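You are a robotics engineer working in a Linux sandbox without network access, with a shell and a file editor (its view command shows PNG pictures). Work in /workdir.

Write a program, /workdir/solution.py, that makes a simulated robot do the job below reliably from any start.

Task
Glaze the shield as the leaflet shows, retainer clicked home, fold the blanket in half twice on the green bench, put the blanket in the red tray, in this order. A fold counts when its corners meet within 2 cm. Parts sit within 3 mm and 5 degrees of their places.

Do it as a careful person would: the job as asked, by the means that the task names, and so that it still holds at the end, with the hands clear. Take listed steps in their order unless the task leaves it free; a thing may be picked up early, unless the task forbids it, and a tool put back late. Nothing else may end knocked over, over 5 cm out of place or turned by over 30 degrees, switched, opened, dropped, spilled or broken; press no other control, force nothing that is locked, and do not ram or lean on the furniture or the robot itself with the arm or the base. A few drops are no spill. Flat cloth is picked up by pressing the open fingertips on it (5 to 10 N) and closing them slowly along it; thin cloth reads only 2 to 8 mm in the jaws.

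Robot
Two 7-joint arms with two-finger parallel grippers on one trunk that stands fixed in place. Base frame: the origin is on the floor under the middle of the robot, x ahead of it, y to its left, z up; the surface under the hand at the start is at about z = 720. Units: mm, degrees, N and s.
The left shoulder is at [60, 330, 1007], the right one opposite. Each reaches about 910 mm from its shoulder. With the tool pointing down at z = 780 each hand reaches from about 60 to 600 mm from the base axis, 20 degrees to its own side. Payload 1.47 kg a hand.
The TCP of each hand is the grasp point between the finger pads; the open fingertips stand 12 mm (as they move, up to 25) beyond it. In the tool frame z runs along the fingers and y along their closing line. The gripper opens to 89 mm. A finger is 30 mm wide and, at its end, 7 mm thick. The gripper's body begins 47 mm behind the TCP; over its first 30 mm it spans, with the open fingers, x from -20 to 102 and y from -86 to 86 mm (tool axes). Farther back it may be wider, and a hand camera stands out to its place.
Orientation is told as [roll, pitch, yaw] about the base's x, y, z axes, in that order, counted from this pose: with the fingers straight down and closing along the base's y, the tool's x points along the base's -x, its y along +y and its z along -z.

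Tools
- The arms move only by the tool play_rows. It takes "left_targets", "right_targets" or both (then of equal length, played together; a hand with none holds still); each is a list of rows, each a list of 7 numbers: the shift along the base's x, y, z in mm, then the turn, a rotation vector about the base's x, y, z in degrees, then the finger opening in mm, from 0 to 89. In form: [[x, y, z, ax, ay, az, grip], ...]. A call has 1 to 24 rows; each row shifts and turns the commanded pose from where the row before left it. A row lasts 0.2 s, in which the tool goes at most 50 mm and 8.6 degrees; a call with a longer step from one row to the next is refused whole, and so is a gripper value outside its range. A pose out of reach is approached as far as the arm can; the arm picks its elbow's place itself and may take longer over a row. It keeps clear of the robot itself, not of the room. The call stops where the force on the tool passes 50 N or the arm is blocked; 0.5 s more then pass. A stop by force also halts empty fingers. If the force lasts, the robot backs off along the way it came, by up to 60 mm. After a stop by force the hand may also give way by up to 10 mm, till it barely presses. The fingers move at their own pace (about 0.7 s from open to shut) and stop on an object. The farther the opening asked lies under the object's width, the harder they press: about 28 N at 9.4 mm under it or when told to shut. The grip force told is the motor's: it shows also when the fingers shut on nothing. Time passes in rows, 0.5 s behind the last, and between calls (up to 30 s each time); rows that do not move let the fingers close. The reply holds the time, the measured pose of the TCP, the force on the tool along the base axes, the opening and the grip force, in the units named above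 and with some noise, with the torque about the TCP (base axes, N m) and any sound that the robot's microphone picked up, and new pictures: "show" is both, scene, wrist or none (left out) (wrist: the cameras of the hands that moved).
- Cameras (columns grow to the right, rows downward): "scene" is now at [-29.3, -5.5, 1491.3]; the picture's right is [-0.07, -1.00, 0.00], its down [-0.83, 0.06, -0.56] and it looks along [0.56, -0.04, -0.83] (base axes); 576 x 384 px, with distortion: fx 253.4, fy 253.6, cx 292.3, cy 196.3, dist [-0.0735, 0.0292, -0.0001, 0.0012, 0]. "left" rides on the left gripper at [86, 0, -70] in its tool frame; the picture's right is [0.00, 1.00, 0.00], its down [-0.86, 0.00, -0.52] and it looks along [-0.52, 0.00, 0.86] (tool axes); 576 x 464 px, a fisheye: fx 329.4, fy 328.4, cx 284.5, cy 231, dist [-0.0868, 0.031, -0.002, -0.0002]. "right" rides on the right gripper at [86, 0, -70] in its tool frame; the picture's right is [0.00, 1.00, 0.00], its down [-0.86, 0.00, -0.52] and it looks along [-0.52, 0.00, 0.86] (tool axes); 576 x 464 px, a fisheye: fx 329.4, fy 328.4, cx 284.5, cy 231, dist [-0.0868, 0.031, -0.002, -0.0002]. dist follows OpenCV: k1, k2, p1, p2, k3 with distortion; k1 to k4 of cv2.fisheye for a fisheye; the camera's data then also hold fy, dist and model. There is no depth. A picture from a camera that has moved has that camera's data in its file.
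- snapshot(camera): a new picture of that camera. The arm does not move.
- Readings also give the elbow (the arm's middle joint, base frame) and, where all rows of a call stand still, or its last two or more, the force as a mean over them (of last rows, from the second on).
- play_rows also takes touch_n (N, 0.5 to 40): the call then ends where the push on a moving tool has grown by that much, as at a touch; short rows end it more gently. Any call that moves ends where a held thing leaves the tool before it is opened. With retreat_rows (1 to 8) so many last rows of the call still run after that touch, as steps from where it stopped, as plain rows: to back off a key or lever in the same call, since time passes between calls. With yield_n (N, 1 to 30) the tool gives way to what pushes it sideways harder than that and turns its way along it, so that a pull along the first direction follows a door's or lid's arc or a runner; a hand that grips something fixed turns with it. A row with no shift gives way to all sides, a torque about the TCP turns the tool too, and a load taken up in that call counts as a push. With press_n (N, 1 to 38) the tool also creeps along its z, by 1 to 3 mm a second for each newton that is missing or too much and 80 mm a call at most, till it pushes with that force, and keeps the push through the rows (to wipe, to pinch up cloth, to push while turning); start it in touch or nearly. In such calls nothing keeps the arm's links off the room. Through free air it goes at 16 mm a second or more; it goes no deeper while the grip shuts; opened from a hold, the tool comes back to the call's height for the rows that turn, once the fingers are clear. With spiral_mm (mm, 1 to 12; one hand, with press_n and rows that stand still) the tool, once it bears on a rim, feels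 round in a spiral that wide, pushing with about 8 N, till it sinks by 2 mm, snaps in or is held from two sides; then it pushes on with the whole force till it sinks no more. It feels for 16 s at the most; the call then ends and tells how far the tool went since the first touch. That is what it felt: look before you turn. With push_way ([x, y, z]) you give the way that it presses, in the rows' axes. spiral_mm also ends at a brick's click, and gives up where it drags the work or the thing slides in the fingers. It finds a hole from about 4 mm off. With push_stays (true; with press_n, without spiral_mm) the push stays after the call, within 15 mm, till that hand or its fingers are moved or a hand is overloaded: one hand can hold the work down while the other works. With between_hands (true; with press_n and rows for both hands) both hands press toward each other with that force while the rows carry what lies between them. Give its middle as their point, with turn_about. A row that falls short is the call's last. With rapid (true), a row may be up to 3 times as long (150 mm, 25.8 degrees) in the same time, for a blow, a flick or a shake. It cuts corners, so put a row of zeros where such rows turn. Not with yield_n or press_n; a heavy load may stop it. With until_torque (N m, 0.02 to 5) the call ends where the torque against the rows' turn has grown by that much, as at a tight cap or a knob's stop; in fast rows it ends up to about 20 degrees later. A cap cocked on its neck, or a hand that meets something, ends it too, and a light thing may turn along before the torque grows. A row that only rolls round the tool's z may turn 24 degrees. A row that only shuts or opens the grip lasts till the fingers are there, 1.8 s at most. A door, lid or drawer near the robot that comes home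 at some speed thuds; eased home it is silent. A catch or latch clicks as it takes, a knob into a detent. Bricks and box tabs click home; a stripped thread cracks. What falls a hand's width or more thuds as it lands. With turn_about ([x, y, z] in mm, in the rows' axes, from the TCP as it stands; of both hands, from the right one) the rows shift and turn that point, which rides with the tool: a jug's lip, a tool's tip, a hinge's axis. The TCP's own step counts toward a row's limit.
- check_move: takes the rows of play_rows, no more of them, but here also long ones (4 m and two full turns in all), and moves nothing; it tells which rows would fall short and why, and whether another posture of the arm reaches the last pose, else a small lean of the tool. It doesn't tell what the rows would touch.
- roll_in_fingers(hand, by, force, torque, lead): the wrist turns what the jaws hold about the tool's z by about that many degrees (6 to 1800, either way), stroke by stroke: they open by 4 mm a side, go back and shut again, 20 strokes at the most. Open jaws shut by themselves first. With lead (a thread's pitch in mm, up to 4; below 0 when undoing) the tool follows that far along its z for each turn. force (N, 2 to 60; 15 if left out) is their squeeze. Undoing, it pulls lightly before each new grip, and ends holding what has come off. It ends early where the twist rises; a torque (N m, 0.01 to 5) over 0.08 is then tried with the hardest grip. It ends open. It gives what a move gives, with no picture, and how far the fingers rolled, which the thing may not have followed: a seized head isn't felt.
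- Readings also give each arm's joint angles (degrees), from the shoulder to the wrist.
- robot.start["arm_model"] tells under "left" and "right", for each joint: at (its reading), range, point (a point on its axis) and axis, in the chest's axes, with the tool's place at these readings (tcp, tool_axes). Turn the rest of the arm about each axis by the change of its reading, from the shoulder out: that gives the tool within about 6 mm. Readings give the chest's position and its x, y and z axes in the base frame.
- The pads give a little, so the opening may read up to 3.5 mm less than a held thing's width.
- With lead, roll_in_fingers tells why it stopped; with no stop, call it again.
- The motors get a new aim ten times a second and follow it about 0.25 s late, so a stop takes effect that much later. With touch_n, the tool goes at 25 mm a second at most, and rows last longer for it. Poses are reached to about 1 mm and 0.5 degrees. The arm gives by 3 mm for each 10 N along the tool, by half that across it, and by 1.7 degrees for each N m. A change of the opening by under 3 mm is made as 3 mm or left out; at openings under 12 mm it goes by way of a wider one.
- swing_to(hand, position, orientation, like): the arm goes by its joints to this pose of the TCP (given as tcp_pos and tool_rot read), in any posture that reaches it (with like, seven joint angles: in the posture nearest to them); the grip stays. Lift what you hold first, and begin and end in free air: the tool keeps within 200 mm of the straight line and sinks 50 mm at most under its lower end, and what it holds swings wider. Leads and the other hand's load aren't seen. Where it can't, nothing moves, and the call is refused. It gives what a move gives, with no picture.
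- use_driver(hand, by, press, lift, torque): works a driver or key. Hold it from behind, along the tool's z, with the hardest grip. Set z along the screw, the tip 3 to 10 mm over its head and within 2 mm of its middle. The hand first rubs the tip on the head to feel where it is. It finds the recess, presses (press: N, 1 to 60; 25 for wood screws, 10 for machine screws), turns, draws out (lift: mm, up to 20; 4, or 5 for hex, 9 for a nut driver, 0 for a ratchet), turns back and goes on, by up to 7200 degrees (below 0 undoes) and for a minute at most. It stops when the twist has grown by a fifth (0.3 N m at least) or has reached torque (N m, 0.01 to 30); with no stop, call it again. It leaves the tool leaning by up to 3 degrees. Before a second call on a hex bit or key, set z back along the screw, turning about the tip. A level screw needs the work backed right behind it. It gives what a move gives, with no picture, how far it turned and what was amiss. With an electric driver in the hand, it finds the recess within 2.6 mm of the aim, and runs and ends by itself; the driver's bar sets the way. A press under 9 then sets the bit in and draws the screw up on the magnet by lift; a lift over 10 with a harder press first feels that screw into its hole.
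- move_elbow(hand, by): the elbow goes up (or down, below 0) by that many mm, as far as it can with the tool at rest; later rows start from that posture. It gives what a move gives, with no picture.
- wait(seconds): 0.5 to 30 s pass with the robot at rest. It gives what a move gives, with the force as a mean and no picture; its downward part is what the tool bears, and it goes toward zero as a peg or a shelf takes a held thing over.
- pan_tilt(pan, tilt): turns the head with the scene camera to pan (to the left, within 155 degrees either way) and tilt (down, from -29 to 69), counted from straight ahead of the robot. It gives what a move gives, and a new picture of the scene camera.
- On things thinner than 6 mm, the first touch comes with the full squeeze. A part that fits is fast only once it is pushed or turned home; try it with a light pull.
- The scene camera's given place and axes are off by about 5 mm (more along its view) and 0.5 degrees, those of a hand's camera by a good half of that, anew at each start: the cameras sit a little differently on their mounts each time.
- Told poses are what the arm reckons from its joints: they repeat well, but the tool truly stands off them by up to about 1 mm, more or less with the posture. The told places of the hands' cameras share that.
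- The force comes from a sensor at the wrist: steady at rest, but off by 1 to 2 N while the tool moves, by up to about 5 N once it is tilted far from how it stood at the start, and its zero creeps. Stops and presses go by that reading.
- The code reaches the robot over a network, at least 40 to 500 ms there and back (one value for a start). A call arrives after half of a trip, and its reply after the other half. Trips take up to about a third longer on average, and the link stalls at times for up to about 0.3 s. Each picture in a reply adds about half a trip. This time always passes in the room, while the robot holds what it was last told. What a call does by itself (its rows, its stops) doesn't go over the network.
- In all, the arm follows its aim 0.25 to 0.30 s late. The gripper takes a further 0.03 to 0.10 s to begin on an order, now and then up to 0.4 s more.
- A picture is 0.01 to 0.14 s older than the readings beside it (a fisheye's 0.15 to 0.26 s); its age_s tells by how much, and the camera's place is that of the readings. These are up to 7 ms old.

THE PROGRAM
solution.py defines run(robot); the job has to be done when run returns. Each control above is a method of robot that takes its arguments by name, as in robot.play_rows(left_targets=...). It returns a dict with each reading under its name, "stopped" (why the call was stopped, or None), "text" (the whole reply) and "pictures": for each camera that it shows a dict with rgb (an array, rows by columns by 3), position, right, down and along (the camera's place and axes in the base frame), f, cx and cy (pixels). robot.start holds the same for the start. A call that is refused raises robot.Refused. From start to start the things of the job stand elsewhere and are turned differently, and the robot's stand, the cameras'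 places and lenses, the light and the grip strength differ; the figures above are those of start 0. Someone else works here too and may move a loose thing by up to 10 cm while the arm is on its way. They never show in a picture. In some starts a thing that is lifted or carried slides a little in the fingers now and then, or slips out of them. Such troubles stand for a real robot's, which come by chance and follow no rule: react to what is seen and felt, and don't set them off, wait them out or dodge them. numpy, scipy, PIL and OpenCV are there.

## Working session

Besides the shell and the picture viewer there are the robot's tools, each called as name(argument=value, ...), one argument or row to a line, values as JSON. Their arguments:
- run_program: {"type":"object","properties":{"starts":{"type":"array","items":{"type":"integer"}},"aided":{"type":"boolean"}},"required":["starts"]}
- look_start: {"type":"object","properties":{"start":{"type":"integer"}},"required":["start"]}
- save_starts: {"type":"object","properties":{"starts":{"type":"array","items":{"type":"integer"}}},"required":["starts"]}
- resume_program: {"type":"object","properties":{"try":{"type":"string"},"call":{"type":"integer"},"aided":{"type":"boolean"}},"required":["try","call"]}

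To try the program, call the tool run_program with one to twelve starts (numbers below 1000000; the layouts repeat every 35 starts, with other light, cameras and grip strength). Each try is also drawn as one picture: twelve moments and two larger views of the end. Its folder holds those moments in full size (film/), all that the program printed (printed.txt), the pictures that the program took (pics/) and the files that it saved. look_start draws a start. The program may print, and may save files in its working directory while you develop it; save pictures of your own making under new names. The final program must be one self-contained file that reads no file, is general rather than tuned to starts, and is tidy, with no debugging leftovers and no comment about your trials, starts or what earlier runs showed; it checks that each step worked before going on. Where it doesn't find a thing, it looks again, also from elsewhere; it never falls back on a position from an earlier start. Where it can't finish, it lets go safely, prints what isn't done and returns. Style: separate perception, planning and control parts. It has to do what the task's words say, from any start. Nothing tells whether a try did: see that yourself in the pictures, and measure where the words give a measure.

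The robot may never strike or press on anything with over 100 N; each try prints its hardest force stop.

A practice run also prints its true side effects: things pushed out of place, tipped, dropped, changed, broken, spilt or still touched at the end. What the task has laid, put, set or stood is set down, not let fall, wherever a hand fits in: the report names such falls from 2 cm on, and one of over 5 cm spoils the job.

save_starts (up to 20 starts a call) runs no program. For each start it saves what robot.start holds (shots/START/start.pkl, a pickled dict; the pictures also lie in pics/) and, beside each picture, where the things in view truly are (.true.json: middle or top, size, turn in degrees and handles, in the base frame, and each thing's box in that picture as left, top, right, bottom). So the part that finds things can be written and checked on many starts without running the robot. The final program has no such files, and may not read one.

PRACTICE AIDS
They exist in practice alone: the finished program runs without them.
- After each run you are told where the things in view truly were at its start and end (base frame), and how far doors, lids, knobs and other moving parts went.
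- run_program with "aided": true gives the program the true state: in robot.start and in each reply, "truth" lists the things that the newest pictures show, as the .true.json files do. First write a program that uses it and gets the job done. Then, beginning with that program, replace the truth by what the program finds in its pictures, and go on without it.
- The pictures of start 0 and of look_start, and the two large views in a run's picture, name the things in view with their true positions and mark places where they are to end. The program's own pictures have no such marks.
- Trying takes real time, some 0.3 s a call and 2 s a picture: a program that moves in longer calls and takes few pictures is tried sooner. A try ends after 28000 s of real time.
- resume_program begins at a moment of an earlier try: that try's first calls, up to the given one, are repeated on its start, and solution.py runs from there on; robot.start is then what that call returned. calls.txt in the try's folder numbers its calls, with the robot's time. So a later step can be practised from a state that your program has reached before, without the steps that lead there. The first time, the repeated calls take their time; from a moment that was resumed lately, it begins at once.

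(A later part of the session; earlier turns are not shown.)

```bash
cd /workdir; cat src/x_13.py; cat src/x_a.py; cat src/dev.py; cat mk.sh
```

```text
class Dropper(Glazier):
    """drops parts on purpose at random points of the carry"""
    R = np.random.default_rng(max(START, 0)); left = 0
    def convey(s, held, centre, yaw, **o):
        H = s.hands
        if 'show' in o and s.left > 0:
            s.left -= 1; real = H.follow; f = s.R.uniform(0, 1) ** 1.5 * 3.6
            def cut(ways, **k):
                w = [H.pose('left')] + list(ways['left']); n = int(f)
                return real({'left': w[1:n + 1] + [w[n].blend(w[n + 1], f - n)]}, step=35)
            H.follow = cut; Glazier.convey(s, held, centre, yaw); del H.follow
            H.set_grip({'left': 57}); H.rest('left', show='wrist'); note('FORCED', round(f, 1), H.robot.n, 'w', int(time.time() - T0)); return
        Glazier.convey(s, held, centre, yaw, **o)
    def measure_part(s, kind, box):
        p = Glazier.measure_part(s, kind, box); r = s.hands.robot
        ts = r.get({'retainer': 'lens retainer'}.get(kind, kind + ' lens'))
        if ts:
            t = min(ts, key=lambda t: np.linalg.norm(np.array(t['centre']) - box.centre)); note('TRUE', r.n, np.array(t['centre']) - at(r.shield(), 0), t['yaw'], t['tilt'], 'shield', [(np.array(u['centre'][:2]) - r.shield(), u['yaw']) for u in r.get('hand shield')])
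        return p
    def fit_part(s, kind, floor):
        s.left = s.DROPS if time.time() - T0 < 1500 else 0
        if time.time() - T0 > 2100: raise Trouble('time')
        return Glazier.fit_part(s, kind, floor)
    def find_part(s, *a):
        if time.time() - T0 > 2300: raise Trouble('time')
        return Glazier.find_part(s, *a)
def experiment(robot):
    H = begin(robot)
    if START >= 100:
        G = Dropper(H); G.DROPS = 3; return glazing(robot, H, G)
    clear_retainer(robot, H); F = DevFolder(H); F.LIMIT = 1750; F.UNTWIST = START % 2; F.TOGETHER = START % 4 < 3; F.find_layout()
    F.first_fold(F.flatten())
    o = F.survey(30, 380)
    if not is_folded(o, BLANKET, 45) or time.time() - T0 > 2300: return
    F.second_fold(o.patch, START // 2 % 4)
    if F.free_hands(): return
    o = F.survey(30, 380)
    if is_folded(o, BLANKET / 2, 50) and time.time() - T0 < 2500:
        F.stow(o.patch); F.look_at('right', F.layout.tray, -90, 250); F.spy('end')
run = guarded(experiment)

def parts(robot): return [(u['name'][:6], u['centre'], u['yaw'], u['tilt']) for n in ('cover lens', 'filter lens', 'lens retainer', 'hand shield') for u in robot.get(n)]
def draw(o, marks=(), truth=()):
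    im = o.top.astype(np.uint8)[::-1, ::-1, ::-1].copy(); H, W = im.shape[:2]
    def px(p): c = o.grid.cell(p); return (int(W - 1 - c[1] + .5), int(H - 1 - c[0] + .5))
    for p, s in zip(o.rim, o.seen):
        if not s: cv2.circle(im, px(p), 0, (0, 0, 255), 1)
    for m in marks: cv2.circle(im, px(m), 6, (255, 0, 255), 2)
    for k, m in enumerate(truth): cv2.putText(im, str(k), (px(m)[0] - 4, px(m)[1] + 4), 0, 0.45, (0, 255, 255), 1)
    for w in (0, 180):
        e = o.end(w) if o.area > 8000 else None
        for h in (HANDS if e else ()): cv2.drawMarker(im, px(e.corners[h]), (0, 255, 0), cv2.MARKER_CROSS, 12, 1)
    for v in o.vertices:
        cv2.line(im, px(v.xy), px(v.xy + v.inward * 15), (255, 255, 0), 1)
        q = px(v.xy); cv2.putText(im, '%d/%d %d %d' % (v.angle, v.blunt, *v.runs), (min(max(q[0] - 40, 0), im.shape[1] - 110), max(q[1] - 8, 10)), 0, 0.38, (255, 255, 255), 1)
    return im
def gaps(c):
    c = np.array(c)[:, :2]; return [int(np.linalg.norm(c[a] - c[b])) for a, b in ((0, 1), (1, 2), (2, 3), (3, 0), (0, 2), (1, 3))]
class DevFolder(Folder):
    LIMIT = 1e9
    def spy(s, what, o=None, grips=()):
        r = s.hands.robot
        if what == 'turn':
            if time.time() - T0 > s.LIMIT: raise Trouble('time')
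            return
        if what in ('placed', 'lifted', 'tent', 'gripped'): s.hands.play({h: [[0] * 6 + [s.hands.grip[h]]] for h in HANDS}, show='both')
        try: c = r.corners()
        except Exception: c = np.zeros((0, 3))
        note('##', what, 'call', r.n, 't', s.hands.reply['time_s'], 'w', int(time.time() - T0), c.astype(int).tolist(), gaps(c) if len(c) else '', *([s.hands.tips(h).round() for h in HANDS] if what in ('placed', 'lifted') else [o.patch.size, round(o.patch.fill, 2)] if what == 'survey' and o.area > 300 else []))
        if what == 'survey':
            os.makedirs('o', exist_ok=True); cv2.imwrite('o/%03d.png' % r.n, draw(o, [g.xy for g in grips], c))
def begin(robot):
    H = Hands(robot); note('S', robot.shield())
    H.swing('right', Pose([380, -400, 1100], -90)); H.swing('left', Pose([480, 330, 1100], 180))
    return H
def glazing(robot, H, G=None):
    G = G or Glazier(H)
    try: G.glaze()
    finally:
        G.look_at(G.pocket.centre, 100, 90); note('END', parts(robot), H.reply['time_s'])
def clear_retainer(robot, H):
    t = robot.get('lens retainer')[0]; c = np.array(t['centre']); y = workable_yaw('left', c, t['yaw'], 180); S = robot.shield()
    H.hurry('left', Pose(at(c, 830), y), grip=75); H.go('left', Pose(at(c, 748), y)); H.set_grip({'left': 38})
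    g = S + (-280, 190); H.go('left', Pose(at(c, 830), y), Pose(at(g, 830), 180), Pose(at(g, 750), 180)); H.set_grip({'left': 65}); H.hurry('left', Pose(at(g, 950), 180))

# ---- development aids
import os, time, traceback, pickle
np.set_printoptions(precision=1, suppress=True, linewidth=220)
T0 = time.time()
try: START = int(os.getcwd().split('start')[-1].split('_')[0])
except Exception: START = -1
def note(*a):
    with open('log.txt', 'a') as f: print(*[('%.2f' % v if isinstance(v, (float, np.floating)) else v) for v in a], file=f)
class Spy:
    def __init__(s, robot): s._r = robot; s.start = robot.start; s.Refused = robot.Refused; s.n = 0; s.truth = robot.start.get('truth', []); s.t = robot.start['time_s']; s.seen = {}; s.keep(s.truth); s.nv = 0
    def keep(s, tr):
        for n in {t['name'] for t in tr}: s.seen[n] = [t for t in tr if t['name'] == n]
    def __getattr__(s, name):
        def call(**k):
            t0 = time.time(); r = getattr(s._r, name)(**k); s.n += 1
            if 'truth' in r: s.truth = r['truth']; s.keep(s.truth)
            hs = [h for h in HANDS if h + '_targets' in k or k.get('hand') == h]
            line = '#%d %s %s t=%s w=%.0f(+%.0f)' % (s.n, name, {a: b for a, b in k.items() if not a.endswith('targets') and a not in ('position', 'orientation', 'like')}, r.get('time_s'), time.time() - T0, time.time() - t0)
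            for h in hs:
                if h + '_tcp_pos' in r:
                    line += '\n    %s n=%d p%s r%s F%s w%s/%s q%s' % (h[0], len(k.get(h + '_targets', [])), r[h + '_tcp_pos'], r[h + '_tool_rot'], r[h + '_force'], r[h + '_grip_width'], r[h + '_gripper_force'], np.round(r[h + '_joint angles']).astype(int))
            if r.get('stopped'): line += '\n    STOP ' + r['stopped'][:200]
            extra = [l for l in r.get('text', '').split('\n') if l and not l.startswith(('left_', 'right_', 'chest', 'head', 'time_s', 'left joints', 'right joints', 'stopped'))]
            if extra: line += '\n    TEXT ' + ' | '.join(extra)[:400]
            for t in r.get('truth', []):
                if t['name'] == 'blanket' and getattr(s, 'cl', None) != t['own_corners']:
                    s.cl = t['own_corners']; line += '\n    cloth %s %s %s' % (np.array(t['own_corners']).astype(int).tolist(), t['lies_open'], t['top_z'])
            with open('calls.log', 'a') as f: print(line, file=f)
            for c, p in r.get('pictures', {}).items():
                s.nv += 1
                d = {a: (np.asarray(b).tolist()) for a, b in p.items() if a != 'rgb'}
                d['truth'] = r.get('truth'); d['reading'] = {a: b for a, b in r.items() if a.startswith(('left_', 'right_'))}
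                os.makedirs('v', exist_ok=True)
                import json; json.dump(d, open('v/%03d_%s.json' % (s.n, c), 'w')); cv2.imwrite('v/%03d_%s.png' % (s.n, c), np.asarray(p['rgb'])[..., ::-1])
            return r
        return call
    def get(s, name): return s.seen.get(name, [])
    def corners(s): return np.array(s.get('blanket')[0]['own_corners'])
    def shield(s):
        t = s.get('blanket tray')[0]['top']; return np.array([t[0] + 96, t[1] + 725.])
def guarded(fn):
    def run(robot):
        try: fn(Spy(robot))
        except BaseException: note('CRASH', traceback.format_exc())
    return run
#!/bin/bash
# mk.sh experiment : builds a development solution
cd /workdir/src; cat a_head.py b_cam.py e_parts.py d_outline.py f_reach.py g_glplan.py g_clplan.py h_hands.py i_glaze.py j_fold.py dev.py x_a.py $1.py > ../solution.py
cd ..; python3 -c "import ast;ast.parse(open('solution.py').read())"
```

```bash
cd /workdir; for k in 0 2 11 4; do echo "=== $k"; cut -c1-230 runs/013_start$k/log.txt | grep -v '^together None'; done
```

```text
=== 0
S [656. 315.]
layout Layout(front=np.float64(284.35506151299563), left=np.float64(198.54368915996855), right=np.float64(-284.45631084003145), tray=array([ 572.4, -430. ]))
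## survey call 12 t 27.10 w 38 [[621, -40, 721], [708, -153, 722], [467, -163, 721], [516, -3, 721]] [142, 241, 167, 111, 197, 243] [244.  213.1] 0.73
pinch [('left', [539.0, -26.0, 743.0], [0.0, 0.0], 3.8)]
pinch [('right', [563.0, -101.0, 743.0], [0.0, 0.0], 3.2)]
together stopped in row 10 (left hand): the force on the tool changed by as muc [2.9, 3.2]
stretched 334.30
## survey call 31 t 85.30 w 472 [[408, -70, 722], [652, -183, 721], [525, -129, 722], [651, 104, 737]] [268, 138, 264, 298, 131, 287] [352.  332.7] 0.69
end 0.00
pinch [('right', [438.0, -74.0, 743.0], [0.0, 0.0], 1.6)]
together stopped in row 8 (left hand): the force on the tool changed by as much [2.9, 1.6]
stretched 335.66
## survey call 42 t 112.50 w 678 [[649, -217, 735], [352, -229, 722], [359, 158, 721], [640, 129, 722]] [297, 387, 282, 346, 474, 459] [400.9 351.1] 0.95
end 392.86
pinch [('left', [411.0, 141.0, 743.0], [0.0, 0.0], 2.6), ('right', [406.0, -219.0, 743.0], [0.0, 0.0], 2.6)]
together stopped in row 5 (left hand): the force on the tool changed by as much [2.6, 2.6]
stretched 372.38
## survey call 57 t 146.90 w 881 [[589, -231, 721], [266, -230, 639], [282, 153, 636], [588, 150, 733]] [323, 383, 306, 381, 491, 498] [396.1 318.8] 0.97
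## swept call 60 t 154.80 w 906 [[589, -231, 721], [266, -230, 639], [282, 153, 636], [590, 152, 724]] [323, 383, 308, 383, 491, 500]
## survey call 67 t 168.70 w 954 [[688, -230, 721], [295, -233, 723], [293, 152, 721], [686, 154, 723]] [393, 385, 393, 384, 549, 550] [400.5 394.5] 0.98
## swept call 70 t 176.30 w 972 [[688, -230, 721], [295, -233, 723], [293, 152, 721], [686, 154, 723]] [393, 385, 393, 384, 549, 550]
## survey call 76 t 186.20 w 988 [[688, -230, 721], [295, -233, 723], [293, 152, 721], [686, 154, 723]] [393, 385, 393, 384, 549, 550] [399. 396.] 0.98
square [390.1 394.4 394.2 391.5] [ 3.4  4.3  6.5 10.1]
pinch [('left', [491.0, 137.0, 743.0], [0.0, 0.0], 2.6), ('right', [492.0, -224.0, 743.0], [0.0, 0.0], 2.6)]
together stopped in row 4 (right hand): the force on the tool changed by as muc [2.6, 2.6]
stretched 371.94
## placed call 86 t 208.60 w 1133 [[318, -232, 721], [313, -231, 724], [314, 159, 723], [316, 157, 721]] [5, 390, 2, 389, 391, 388] [490. 140. 730.] [ 490. -225.  730.]
## survey call 90 t 217.40 w 1165 [[318, -232, 721], [313, -231, 724], [314, 159, 723], [316, 157, 721]] [5, 390, 2, 389, 391, 388] [401.5 203.8] 0.96
pinch [('right', [495.0, -44.0, 743.0], [0.0, 0.0], 2.9), ('left', [327.0, -43.0, 743.0], [0.0, 0.0], 2.6)]
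## gripped call 97 t 233.20 w 1231 [[319, -217, 721], [315, -216, 724], [314, 135, 723], [317, 134, 721]] [4, 351, 3, 351, 352, 350]
## lifted call 99 t 237.20 w 1266 [[408, 21, 721], [329, 48, 769], [330, 54, 762], [439, 61, 721]] [83, 6, 109, 50, 84, 110] [335.  58. 945.] [504.  57. 945.]
## placed call 101 t 242.10 w 1290 [[404, -39, 721], [333, -14, 721], [330, 23, 721], [437, 1, 721]] [75, 37, 109, 51, 96, 105] [ 335. -158.  732.] [ 504. -158.  732.]
## survey call 105 t 252.40 w 1309 [[404, -39, 721], [333, -14, 721], [330, 23, 721], [436, 1, 721]] [75, 37, 108, 51, 96, 104] [243.  229.5] 0.82
=== 2
S [706. 415.]
layout Layout(front=np.float64(331.99999999999994), left=np.float64(304.4), right=np.float64(-181.6), tray=array([ 624.5, -331.6]))
## survey call 12 t 26.30 w 39 [[651, 53, 721], [747, -46, 721], [519, -109, 721], [543, 121, 722]] [137, 236, 231, 127, 208, 263] [298.1 246.7] 0.72
pinch [('left', [540.0, 89.0, 743.0], [0.0, 0.0], 2.4)]
pinch [('right', [497.0, -89.0, 743.0], [0.0, 0.0], 4.1)]
together stopped in row 9 (right hand): the force on the tool changed by as muc [2.4, 4.1]
stretched 397.86
## survey call 31 t 70.20 w 350 [[655, -27, 721], [641, -131, 721], [462, 97, 721], [714, 255, 741]] [104, 289, 297, 288, 229, 392] [366.7 362.7] 0.62
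end 0.00
pinch [('right', [494.0, 94.0, 743.0], [0.0, 0.0], 1.9)]
together stopped in row 6 (right hand): the force on the tool changed by as muc [2.4, 1.7]
stretched 296.16
## survey call 42 t 96.20 w 539 [[481, 302, 721], [364, -71, 721], [699, -83, 749], [741, 229, 721]] [390, 335, 314, 270, 442, 481] [389.8 380.6] 0.81
end 403.08
pinch [('left', [524.0, 268.0, 743.0], [0.0, 0.0], 2.4), ('right', [378.0, -58.0, 743.0], [0.0, 0.0], 2.9)]
together stopped in row 4 (left hand): the force on the tool changed by as much [2.4, 2.9]
stretched 373.41
## survey call 57 t 134.70 w 777 [[325, 249, 635], [324, -137, 675], [610, -105, 721], [617, 249, 737]] [386, 287, 354, 292, 454, 484] [414.9 324.9] 0.88
## swept call 60 t 143.50 w 804 [[323, 282, 651], [326, -109, 675], [610, -88, 721], [612, 262, 763]] [391, 284, 350, 289, 468, 468]
## survey call 67 t 155.80 w 868 [[340, 254, 721], [398, -128, 721], [689, -82, 721], [713, 271, 737]] [386, 294, 353, 373, 484, 508] [413.  409.2] 0.85
## swept call 70 t 162.70 w 886 [[340, 254, 721], [398, -130, 721], [689, -82, 721], [713, 271, 737]] [388, 294, 353, 373, 484, 509]
## survey call 76 t 171.50 w 900 [[340, 254, 721], [398, -130, 721], [689, -82, 721], [713, 271, 737]] [388, 294, 353, 373, 484, 509] [412.9 391.6] 0.89
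pinch [('left', [395.0, 251.0, 743.0], [0.0, 0.0], 2.4), ('right', [447.0, -107.0, 743.0], [0.0, 0.0], 2.4)]
together stopped in row 4 (left hand): the force on the tool changed by as much [2.4, 2.4]
stretched 373.29
## survey call 89 t 199.90 w 1070 [[670, 257, 723], [676, -139, 723], [378, -138, 726], [373, 250, 722]] [396, 298, 388, 297, 491, 493] [402.  352.5] 0.97
square [401.5 396.6 344.8 345.5] [8.  8.6 1.7 1.1]
pinch [('left', [426.0, 242.0, 743.0], [0.0, 0.0], 2.4), ('right', [426.0, -125.0, 743.0], [0.0, 0.0], 2.4)]
together stopped in row 4 (right hand): the force on the tool changed by as muc [2.4, 2.4]
stretched 371.12
## survey call 102 t 227.70 w 1235 [[641, 261, 721], [636, -136, 732], [322, -133, 639], [335, 252, 639]] [397, 314, 385, 306, 506, 491] [403.5 319.5] 0.98
## swept call 105 t 236.20 w 1254 [[641, 261, 721], [637, -137, 730], [322, -133, 639], [335, 252, 639]] [398, 315, 385, 306, 506, 492]
## survey call 112 t 248.50 w 1278 [[741, 259, 721], [733, -139, 728], [345, -130, 725], [346, 255, 723]] [398, 388, 385, 395, 555, 552] [405.2 402.5] 0.97
## swept call 115 t 255.10 w 1286 [[741, 259, 721], [733, -139, 729], [345, -130, 725], [345, 257, 723]] [398, 388, 387, 396, 555, 554]
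## survey call 121 t 263.90 w 1297 [[741, 259, 721], [733, -139, 729], [345, -130, 725], [345, 257, 723]] [398, 388, 387, 396, 555, 554] [405.1 403. ] 0.97
square [397.1 401.2 399.3 396.6] [5.  5.1 4.4 3. ]
pinch [('left', [542.0, 246.0, 743.0], [0.0, 0.0], 2.4), ('right', [540.0, -121.0, 743.0], [0.0, 0.0], 2.4)]
together stopped in row 4 (left hand): the force on the tool changed by as much [2.4, 2.4]
stretched 375.26
## placed call 131 t 293.50 w 1406 [[365, 258, 721], [367, -139, 721], [365, -138, 726], [361, 253, 725]] [397, 2, 391, 6, 396, 392] [537. 246. 730.] [ 538. -123.  729.]
## survey call 135 t 299.70 w 1433 [[365, 258, 721], [367, -139, 721], [365, -138, 726], [361, 253, 725]] [397, 2, 391, 6, 396, 392] [405.1 205.2] 0.97
pinch [('left', [545.0, 61.0, 743.0], [0.0, 0.0], 5.3), ('right', [376.0, 59.0, 743.0], [0.0, 0.0], 5.3)]
## gripped call 142 t 322.60 w 1535 [[363, 240, 721], [365, -119, 721], [363, -117, 726], [359, 235, 725]] [359, 2, 352, 6, 357, 354]
## lifted call 144 t 325.80 w 1557 [[368, 164, 761], [373, 163, 761], [373, 148, 765], [370, 167, 767]] [5, 15, 19, 3, 16, 5] [552. 162. 945.] [381. 162. 945.]
## placed call 146 t 329.80 w 1589 [[367, 129, 721], [373, 123, 721], [370, 106, 721], [369, 128, 726]] [8, 17, 22, 2, 23, 6] [551. -54. 732.] [382. -53. 732.]
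## survey call 151 t 340.70 w 1609 [[367, 129, 721], [373, 123, 721], [370, 106, 721], [369, 128, 726]] [8, 17, 22, 2, 23, 6] [208.5 207. ] 0.96
tray Patch(centre=array([ 609.7, -307.4]), axis=array([-1.,  0.]), size=array([267., 267.]), fill=np.float64(0.8467368135073331))
pinch [('right', [466.0, -61.0, 743.0], [0.0, 8.0], 6.7)]
## lifted call 160 t 362.80 w 1710 [[412, -25, 760], [413, -29, 762], [409, -39, 771], [422, -16, 767]] [4, 10, 26, 13, 14, 15] [442. 401. 927.] [467.  -0. 960.]
## placed call 162 t 368.60 w 1765 [[532, -243, 725], [552, -267, 726], [542, -281, 725], [555, -225, 725]] [31, 17, 57, 29, 39, 42] [441. 401. 927.] [ 610. -378.  737.]
## end call 165 t 373.60 w 1776 [[532, -243, 725], [552, -267, 725], [542, -282, 725], [555, -225, 725]] [31, 18, 58, 29, 40, 42]
=== 11
S [756. 315.]
layout Layout(front=np.float64(388.221574022536), left=np.float64(201.98007534775738), right=np.float64(-281.0199246522426), tray=array([ 674.7, -425. ]))
## survey call 12 t 22.60 w 37 [[745, -25, 721], [839, -127, 721], [608, -160, 721], [659, 23, 722]] [138, 233, 189, 98, 192, 234] [249.8 228.5] 0.77
pinch [('left', [647.0, -10.0, 743.0], [0.0, 0.0], 2.6)]
pinch [('right', [543.0, -205.0, 743.0], [0.0, 0.0], 4.5)]
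stretched 438.41
## survey call 31 t 78.40 w 411 [[532, -77, 721], [791, -235, 721], [578, 41, 722], [765, 236, 728]] [303, 348, 270, 390, 126, 471] [465.6 280.1] 0.57
end 0.00
pinch [('right', [562.0, -72.0, 743.0], [0.0, 0.0], 1.6)]
together stopped in row 10 (right hand): the force on the tool changed by as mu [1.9, 1.6]
stretched 381.67
## survey call 42 t 108.40 w 654 [[765, -218, 750], [451, -143, 721], [567, 55, 721], [732, 119, 732]] [322, 229, 176, 338, 337, 384] [410.2 362.3] 0.69
end 0.00
pinch [('left', [474.0, -129.0, 743.0], [0.0, 0.0], 2.6)]
together stopped in row 8 (left hand): the force on the tool changed by as much [2.6, 1.6]
stretched 352.09
## survey call 53 t 139.90 w 938 [[815, -222, 721], [756, 131, 739], [447, 188, 722], [426, -205, 721]] [357, 314, 393, 389, 550, 470] [408.9 396.9] 0.91
end 390.07
pinch [('left', [502.0, 167.0, 743.0], [0.0, 0.0], 2.6)]
pinch [('right', [482.0, -192.0, 743.0], [0.0, 0.0], 1.6)]
stretched 388.94
## survey call 72 t 184.60 w 1189 [[665, -217, 721], [695, 166, 734], [382, 170, 639], [392, -215, 642]] [384, 313, 385, 273, 479, 486] [397.4 321. ] 0.96
## swept call 75 t 191.90 w 1207 [[666, -213, 721], [706, 174, 726], [378, 184, 651], [392, -207, 642]] [389, 328, 391, 274, 490, 493]
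## survey call 82 t 205.20 w 1243 [[769, -208, 721], [786, 181, 725], [391, 159, 721], [409, -224, 721]] [389, 395, 383, 360, 526, 553] [399.9 399.3] 0.96
## swept call 85 t 213.60 w 1256 [[769, -208, 721], [786, 181, 725], [391, 159, 721], [409, -224, 721]] [389, 395, 383, 360, 526, 553]
## survey call 91 t 222.60 w 1267 [[769, -208, 721], [786, 181, 725], [391, 159, 721], [409, -224, 721]] [389, 395, 383, 360, 526, 553] [399.8 399.1] 0.96
square [385.1 395.8 397.9 383.9] [ 1.4  3.8  4.5 13.2]
pinch [('left', [450.0, 145.0, 743.0], [0.0, 0.0], 1.9)]
pinch [('right', [469.0, -209.0, 743.0], [0.0, 0.0], 2.6)]
together stopped in row 4 (right hand): the force on the tool changed by as muc [1.9, 2.6]
stretched 373.25
## survey call 108 t 264.20 w 1378 [[450, -244, 724], [432, 150, 722], [704, 160, 725], [712, -229, 728]] [394, 272, 389, 262, 477, 471] [401.2 334.8] 0.97
square [396.7 396.6 328.3 327.9] [3.  5.1 0.  1. ]
pinch [('left', [491.0, 136.0, 743.0], [0.0, 0.0], 2.6)]
pinch [('right', [504.0, -227.0, 743.0], [0.0, 0.0], 2.6)]
together stopped in row 4 (left hand): the force on the tool changed by as much [2.6, 2.6]
stretched 376.23
## survey call 125 t 295.80 w 1506 [[372, -224, 624], [392, 156, 624], [681, 167, 721], [676, -229, 722]] [380, 289, 396, 304, 498, 478] [399.4 303.9] 0.98
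## swept call 128 t 303.10 w 1516 [[377, -203, 624], [392, 178, 640], [693, 180, 721], [678, -214, 722]] [381, 301, 394, 301, 496, 485]
## survey call 135 t 317.10 w 1537 [[399, -227, 725], [376, 155, 723], [769, 188, 721], [789, -207, 722]] [382, 394, 395, 390, 555, 549] [401.5 400.6] 0.97
## swept call 138 t 324.20 w 1547 [[399, -227, 725], [376, 156, 723], [769, 188, 721], [789, -207, 722]] [383, 394, 395, 390, 555, 549]
## survey call 144 t 333.00 w 1556 [[399, -227, 725], [376, 156, 723], [769, 188, 721], [789, -207, 722]] [383, 394, 395, 390, 555, 549] [401.2 400.5] 0.97
square [387.6 394.4 396.1 393. ] [2.8 4.6 3.2 5.3]
pinch [('left', [576.0, 155.0, 743.0], [0.0, 0.0], 2.6)]
pinch [('right', [596.0, -203.0, 743.0], [0.0, 0.0], 2.6)]
together stopped in row 4 (right hand): the force on the tool changed by as muc [2.6, 2.6]
stretched 368.86
## placed call 158 t 368.90 w 1666 [[419, -234, 727], [415, 155, 724], [419, 163, 722], [422, -233, 721]] [389, 8, 396, 3, 397, 388] [593. 142. 729.] [ 593. -221.  730.]
## survey call 162 t 375.40 w 1683 [[419, -234, 727], [415, 155, 724], [420, 163, 722], [422, -233, 721]] [389, 9, 396, 3, 397, 388] [400.5 202.5] 0.98
pinch [('right', [599.0, -38.0, 743.0], [0.0, 0.0], 3.5), ('left', [433.0, -38.0, 743.0], [0.0, 0.0], 2.9)]
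## gripped call 169 t 403.30 w 1803 [[420, -217, 726], [414, 137, 724], [418, 146, 722], [423, -216, 721]] [354, 9, 362, 3, 363, 353]
## lifted call 171 t 406.70 w 1821 [[433, 40, 762], [439, 48, 765], [498, 81, 721], [541, 48, 721]] [10, 67, 54, 108, 76, 102] [440.  60. 945.] [607.  60. 945.]
## placed call 173 t 410.80 w 1855 [[422, -2, 721], [430, 22, 721], [512, 72, 722], [559, 1, 723]] [25, 96, 85, 137, 116, 130] [ 440. -154.  733.] [ 606. -154.  732.]
## survey call 177 t 419.40 w 1884 [[423, -7, 721], [429, 15, 721], [507, 72, 722], [559, 4, 722]] [22, 96, 85, 136, 115, 130] [252.9 241.6] 0.79
=== 4
S [656. 415.]
layout Layout(front=np.float64(282.49999999999994), left=np.float64(299.3), right=np.float64(-183.7), tray=array([ 572. , -330.7]))
## survey call 12 t 25.60 w 41 [[566, 42, 721], [659, -49, 726], [458, -101, 721], [420, 114, 722]] [130, 207, 218, 162, 179, 289] [284.6 253.2] 0.75
pinch [('left', [436.0, 86.0, 743.0], [0.0, 0.0], 2.5)]
pinch [('right', [553.0, -50.0, 743.0], [0.0, 0.0], 2.9)]
together stopped in row 10 (right hand): the force on the tool changed by as mu [2.5, 2.9]
stretched 382.26
## survey call 30 t 72.00 w 368 [[461, 65, 721], [691, -143, 721], [498, -28, 721], [651, 242, 741]] [310, 224, 310, 259, 100, 387] [436.2 271.2] 0.54
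end 0.00
pinch [('right', [491.0, 64.0, 743.0], [0.0, 0.0], 1.4)]
together stopped in row 9 (left hand): the force on the tool changed by as much [2.5, 1.4]
stretched 303.39
## survey call 42 t 97.80 w 592 [[648, -106, 737], [327, -78, 721], [421, 304, 721], [656, 191, 752]] [322, 393, 260, 297, 468, 424] [390.8 361.7] 0.86
end 399.62
pinch [('left', [467.0, 269.0, 743.0], [0.0, 0.0], 2.5), ('right', [356.0, -71.0, 743.0], [0.0, 0.0], 2.5)]
together stopped in row 5 (right hand): the force on the tool changed by as muc [2.5, 2.5]
stretched 371.46
## survey call 57 t 129.30 w 757 [[603, -118, 725], [275, -135, 652], [275, 253, 635], [542, 222, 721]] [328, 388, 268, 345, 495, 445] [400.9 333.2] 0.94
## swept call 60 t 136.60 w 779 [[603, -118, 724], [275, -135, 652], [275, 253, 635], [542, 222, 721]] [328, 388, 268, 345, 495, 445]
## survey call 67 t 148.80 w 828 [[702, -119, 725], [310, -137, 722], [290, 249, 721], [638, 222, 721]] [392, 386, 349, 346, 552, 486] [401.3 399.1] 0.97
## swept call 70 t 155.60 w 846 [[702, -119, 725], [310, -137, 722], [290, 249, 721], [638, 222, 721]] [392, 386, 349, 346, 552, 486]
## survey call 76 t 165.90 w 863 [[702, -119, 725], [310, -137, 722], [290, 249, 721], [638, 222, 721]] [392, 386, 349, 346, 552, 486] [401.2 399.2] 0.97
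square [388.4 393.8 395.4 395.4] [ 2.   4.4 33.   4.4]
pinch [('left', [347.0, 235.0, 743.0], [0.0, 0.0], 2.5), ('right', [363.0, -122.0, 743.0], [0.0, 0.0], 2.5)]
together stopped in row 4 (right hand): the force on the tool changed by as muc [2.5, 2.5]
stretched 368.20
## survey call 89 t 200.60 w 1074 [[325, -126, 721], [621, -133, 723], [631, 260, 723], [374, 223, 743]] [296, 393, 259, 352, 492, 433] [400.8 351.1] 0.97
square [392.6 395.8 343.7 345.4] [34.4  4.5  4.3  1.6]
pinch [('left', [386.0, 246.0, 743.0], [0.0, 0.0], 2.9), ('right', [379.0, -116.0, 743.0], [0.0, 0.0], 2.5)]
together stopped in row 4 (right hand): the force on the tool changed by as muc [2.9, 2.5]
stretched 368.97
## survey call 102 t 225.50 w 1217 [[280, -131, 638], [592, -135, 721], [594, 260, 721], [251, 238, 647]] [312, 395, 343, 370, 501, 505] [400.5 337.5] 0.93
## swept call 105 t 232.90 w 1231 [[280, -131, 638], [592, -135, 721], [594, 260, 721], [251, 238, 647]] [312, 395, 343, 370, 501, 505]
## survey call 112 t 244.80 w 1262 [[300, -134, 721], [693, -134, 721], [690, 262, 721], [323, 225, 754]] [393, 396, 368, 359, 555, 515] [401.4 400. ] 0.97
## swept call 115 t 251.70 w 1274 [[276, -113, 719], [669, -107, 721], [662, 286, 721], [273, 271, 745]] [393, 393, 389, 384, 555, 547]
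## survey call 121 t 261.40 w 1286 [[276, -113, 719], [669, -107, 721], [662, 286, 721], [273, 271, 745]] [393, 393, 389, 384, 555, 547] [404.  399.6] 0.98
square [395.3 394.3 394.5 398.8] [3.7 3.3 4.5 5.6]
pinch [('left', [466.0, 265.0, 743.0], [0.0, 0.0], 2.5), ('right', [470.0, -98.0, 743.0], [0.0, 0.0], 2.5)]
together stopped in row 4 (left hand): the force on the tool changed by as much [2.5, 2.5]
stretched 371.00
## placed call 131 t 282.20 w 1350 [[311, -134, 722], [315, -136, 721], [319, 262, 721], [319, 252, 745]] [4, 398, 10, 386, 396, 388] [488. 240. 731.] [ 487. -124.  730.]
## survey call 135 t 289.40 w 1368 [[311, -134, 722], [315, -136, 721], [318, 261, 721], [318, 252, 744]] [4, 397, 9, 386, 395, 388] [404.2 204.7] 0.96
pinch [('left', [495.0, 58.0, 743.0], [0.0, 0.0], 3.6)]
## tent call 142 t 301.30 w 1441 [[327, -130, 722], [331, -132, 721], [339, 259, 721], [338, 249, 745]] [4, 391, 10, 379, 389, 381]
pinch [('right', [328.0, 59.0, 743.0], [0.0, 0.0], 10.4)]
## gripped call 147 t 309.40 w 1500 [[308, -104, 722], [315, -110, 722], [321, 238, 721], [320, 224, 745]] [9, 348, 14, 328, 342, 334]
## lifted call 149 t 312.80 w 1524 [[316, 154, 779], [412, 110, 721], [400, 151, 721], [319, 171, 775]] [105, 42, 83, 17, 84, 111] [500. 158. 945.] [334. 158. 945.]
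## placed call 151 t 316.80 w 1548 [[302, 69, 723], [420, 45, 721], [384, 130, 721], [318, 103, 738]] [120, 92, 71, 37, 102, 117] [501. -57. 733.] [334. -57. 732.]
## survey call 156 t 325.70 w 1564 [[302, 69, 722], [420, 45, 721], [380, 131, 721], [316, 104, 736]] [120, 94, 69, 37, 99, 119] [240.2 229.1] 0.84
```

```bash
cd /workdir; cat src/h_hands.py src/f_reach.py
```

```text
# ----------------------------------------------------------------- control

class Hands:
    """Moves the arms by absolute poses and keeps the newest readings."""

    def __init__(self, robot):
        self.robot, self.reply = robot, robot.start
        self.grip = {hand: float(np.clip(self.width(hand), 0, 89)) for hand in HANDS}
        self.mounts, self.sounds = {}, []

    def width(self, hand):
        return float(self.reply[hand + "_grip_width"])

    def force(self, hand):
        return np.array(self.reply[hand + "_force"], float)

    def pose(self, hand):
        p = np.array(self.reply[hand + "_tcp_pos"], float)
        axes = Rotation.from_euler("xyz", self.reply[hand + "_tool_rot"], degrees=True).as_matrix() @ TOOL_DOWN
        return Pose.of(p, axes, middle_yaw(hand, p) + SIDE[hand] * self.reply[hand + "_joint angles"][6])

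    def play(self, rows, **options):
        self.reply = self.robot.play_rows(**{hand + "_targets": [[float(v) for v in row] for row in rows[hand]]
                                             for hand in rows}, **options)
        for hand in rows:
            self.grip[hand] = float(rows[hand][-1][6])
        if self.reply.get("heard"):
            self.sounds.append(str(self.reply["heard"]))
        return self.reply["stopped"]

    def follow(self, ways, step=45.0, twist=8.4, grips=None, rest=0, show=None, **options):
        """Takes the hands together through their lists of poses; returns why it stopped, if it did."""
        grips = {**self.grip, **(grips or {})}
        now = {hand: self.pose(hand) for hand in ways}
        rows = {hand: [] for hand in ways}
        for goals in zip(*ways.values()):
            goals = dict(zip(ways, goals))
            count = int(np.ceil(max(max(np.linalg.norm(goals[h].p - now[h].p) / step,
                                        np.hypot(goals[h].yaw - now[h].yaw,
                                                 np.linalg.norm(goals[h].lean - now[h].lean)) / twist,
                                        0.5) for h in ways)))
            while True:
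                leg = {h: self._rows(now[h], goals[h], count, grips[h]) for h in ways}
                if max(np.linalg.norm(row[3:6]) for h in ways for row in leg[h]) <= twist + 0.1:
                    break
                count += 1
            for hand in ways:
                rows[hand] += leg[hand]
            now = goals
        for hand in ways:
            rows[hand] += [[0] * 6 + [grips[hand]]] * rest
        for first in range(0, len(rows[hand]), 24):
            if show and first + 24 >= len(rows[hand]):
                options["show"] = show
            stopped = self.play({h: rows[h][first:first + 24] for h in ways}, **options)
            if stopped:
                return stopped
        return None

    @staticmethod
    def _rows(start, goal, count, grip):
        poses = [start.blend(goal, k / count) for k in range(count + 1)]
        return [[*(b.p - a.p), *Rotation.from_matrix(b.axes @ a.axes.T).as_rotvec(degrees=True), grip]
                for a, b in zip(poses, poses[1:])]

    def go(self, hand, *poses, grip=None, **options):
        return self.follow({hand: poses}, grips=None if grip is None else {hand: grip}, **options)

    def hurry(self, hand, *poses, **options):
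        """A quicker move for an empty hand in free air."""
        return self.go(hand, *poses, step=75.0, twist=20.0, rapid=True, **options)

    def swing(self, hand, pose):
        """Goes to a pose with the elbow up and the last joint on the side that the pose's yaw asks for."""
        like = [-SIDE[hand] * bearing(hand, pose.p), 10, 0, 110, 0, 60,
                SIDE[hand] * (pose.yaw - middle_yaw(hand, pose.p))]
        angles = Rotation.from_matrix(pose.axes @ TOOL_DOWN).as_euler("xyz", degrees=True)
        self.reply = self.robot.swing_to(hand=hand, position=[float(v) for v in pose.p],
                                         orientation=[float(v) for v in angles], like=[float(v) for v in like])

    def travel(self, hand, pose, grip=None, look=False):
        """A long move of an empty hand, which also brings an elbow that has wandered back up."""
        if abs(self.reply[hand + "_joint angles"][2]) > 35:
            try:
                self.swing(hand, pose)
            except self.robot.Refused:
                pass
        return self.look_from(hand, pose, grip=grip) if look else self.hurry(hand, pose, grip=grip)

    def tips(self, hand):
        pose = self.pose(hand)
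        return pose.p + tip_reach(self.width(hand)) * pose.axes[:, 2]

    def set_grip(self, grips, rate=100.0, rest=1, **options):
        count = int(np.ceil(max(abs(grips[h] - self.grip[h]) for h in grips) / rate)) or 1
        return self.play({h: [[0] * 6 + [g] for g in [*np.linspace(self.grip[h], grips[h], count + 1)[1:]]
                              + [grips[h]] * rest] for h in grips}, **options)

    def rest(self, hand, rows=2, **options):
        return self.play({hand: [[0] * 6 + [self.grip[hand]]] * rows}, **options)

    def view(self, hand):
        """The picture of the hand's camera, placed by the tool's pose and the camera's mount."""
        if hand not in self.reply.get("pictures", {}):
            self.rest(hand, show="wrist")
        view, pose = View(self.reply["pictures"][hand]), self.pose(hand)
        offset, axes = self.mounts.setdefault(hand, ((view.origin - pose.p) @ pose.axes, view.axes @ pose.axes))
        view.origin, view.axes = pose.p + pose.axes @ offset, axes @ pose.axes.T
        return view

    def remount(self, hand, change):
        offset, axes = self.mounts[hand]
        self.mounts[hand] = offset + change[:3] @ axes, turn(change[3:]) @ axes

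    def look_from(self, hand, *poses, grip=None):
        """Takes an empty hand there and looks."""
        self.hurry(hand, *poses, grip=grip, rest=3, show="wrist")
        return self.view(hand)

    def scene(self):
        return View(self.robot.snapshot(camera="scene")["pictures"]["scene"])


# ---------------------------------------------------------------- planning

def shoulder(hand):
    return np.array([60.0, 330.0 * SIDE[hand], 1007.0])


def bearing(hand, p):
    return heading(np.asarray(p[:2]) - shoulder(hand)[:2])


def within_reach(hand, pose):
    """Whether the wrist stays near enough to the shoulder to leave the elbow some bend."""
    way = pose.axes[:, 2]
    out = pose.p - 247 * way - shoulder(hand)
    return np.hypot(out @ way, np.linalg.norm(np.cross(out, way)) - 76) < 636


def tip_reach(opening):
    """How far the fingertips stand beyond the TCP."""
    return float(np.interp(opening, [0, 15, 30, 50, 70, 89], [24.3, 24.8, 24.7, 22.6, 18.6, 12.0]))


def reaching(hand, tips, yaw, lean=(0.0, 0.0), way=None, opening=0.0):
    """The pose with the fingertips at this place, leaning along `way` as much more as the arm's reach asks."""
    way = towards(bearing(hand, tips)) if way is None else way
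    for extra in range(0, 62, 2):
        pose = Pose(tips, yaw, np.array(lean) + extra * way)
        pose = pose.shifted(*(-tip_reach(opening) * pose.axes[:, 2]))
        if within_reach(hand, pose):
            break
    return pose


def middle_yaw(hand, p):
    """The yaw at which the last joint stands in the middle of its range."""
    return bearing(hand, p) + 180 * SIDE[hand]


def workable_yaw(hand, p, yaw, near, period=180.0, room=155.0):
    """Of the yaws that grip alike, the nearest one that the last joint can reach."""
    middle = middle_yaw(hand, p)
    options = middle + wrap(yaw - middle, period) + period * np.arange(-2, 3)
    return float(min(options, key=lambda v: abs(v - near) + 100 * max(0, abs(v - middle) - room)))


def looking_at(hand, target, height, yaw, aside=0.0, slant=0.4):
    """The pose, `height` above a point, from which the hand's camera sees it well clear of the fingers."""
    place = target[:2] + towards(yaw) * (86 - slant * (height + 70)) + towards(yaw + 90) * aside
    return reaching(hand, at(place, target[2] + height - tip_reach(0)), yaw)
```

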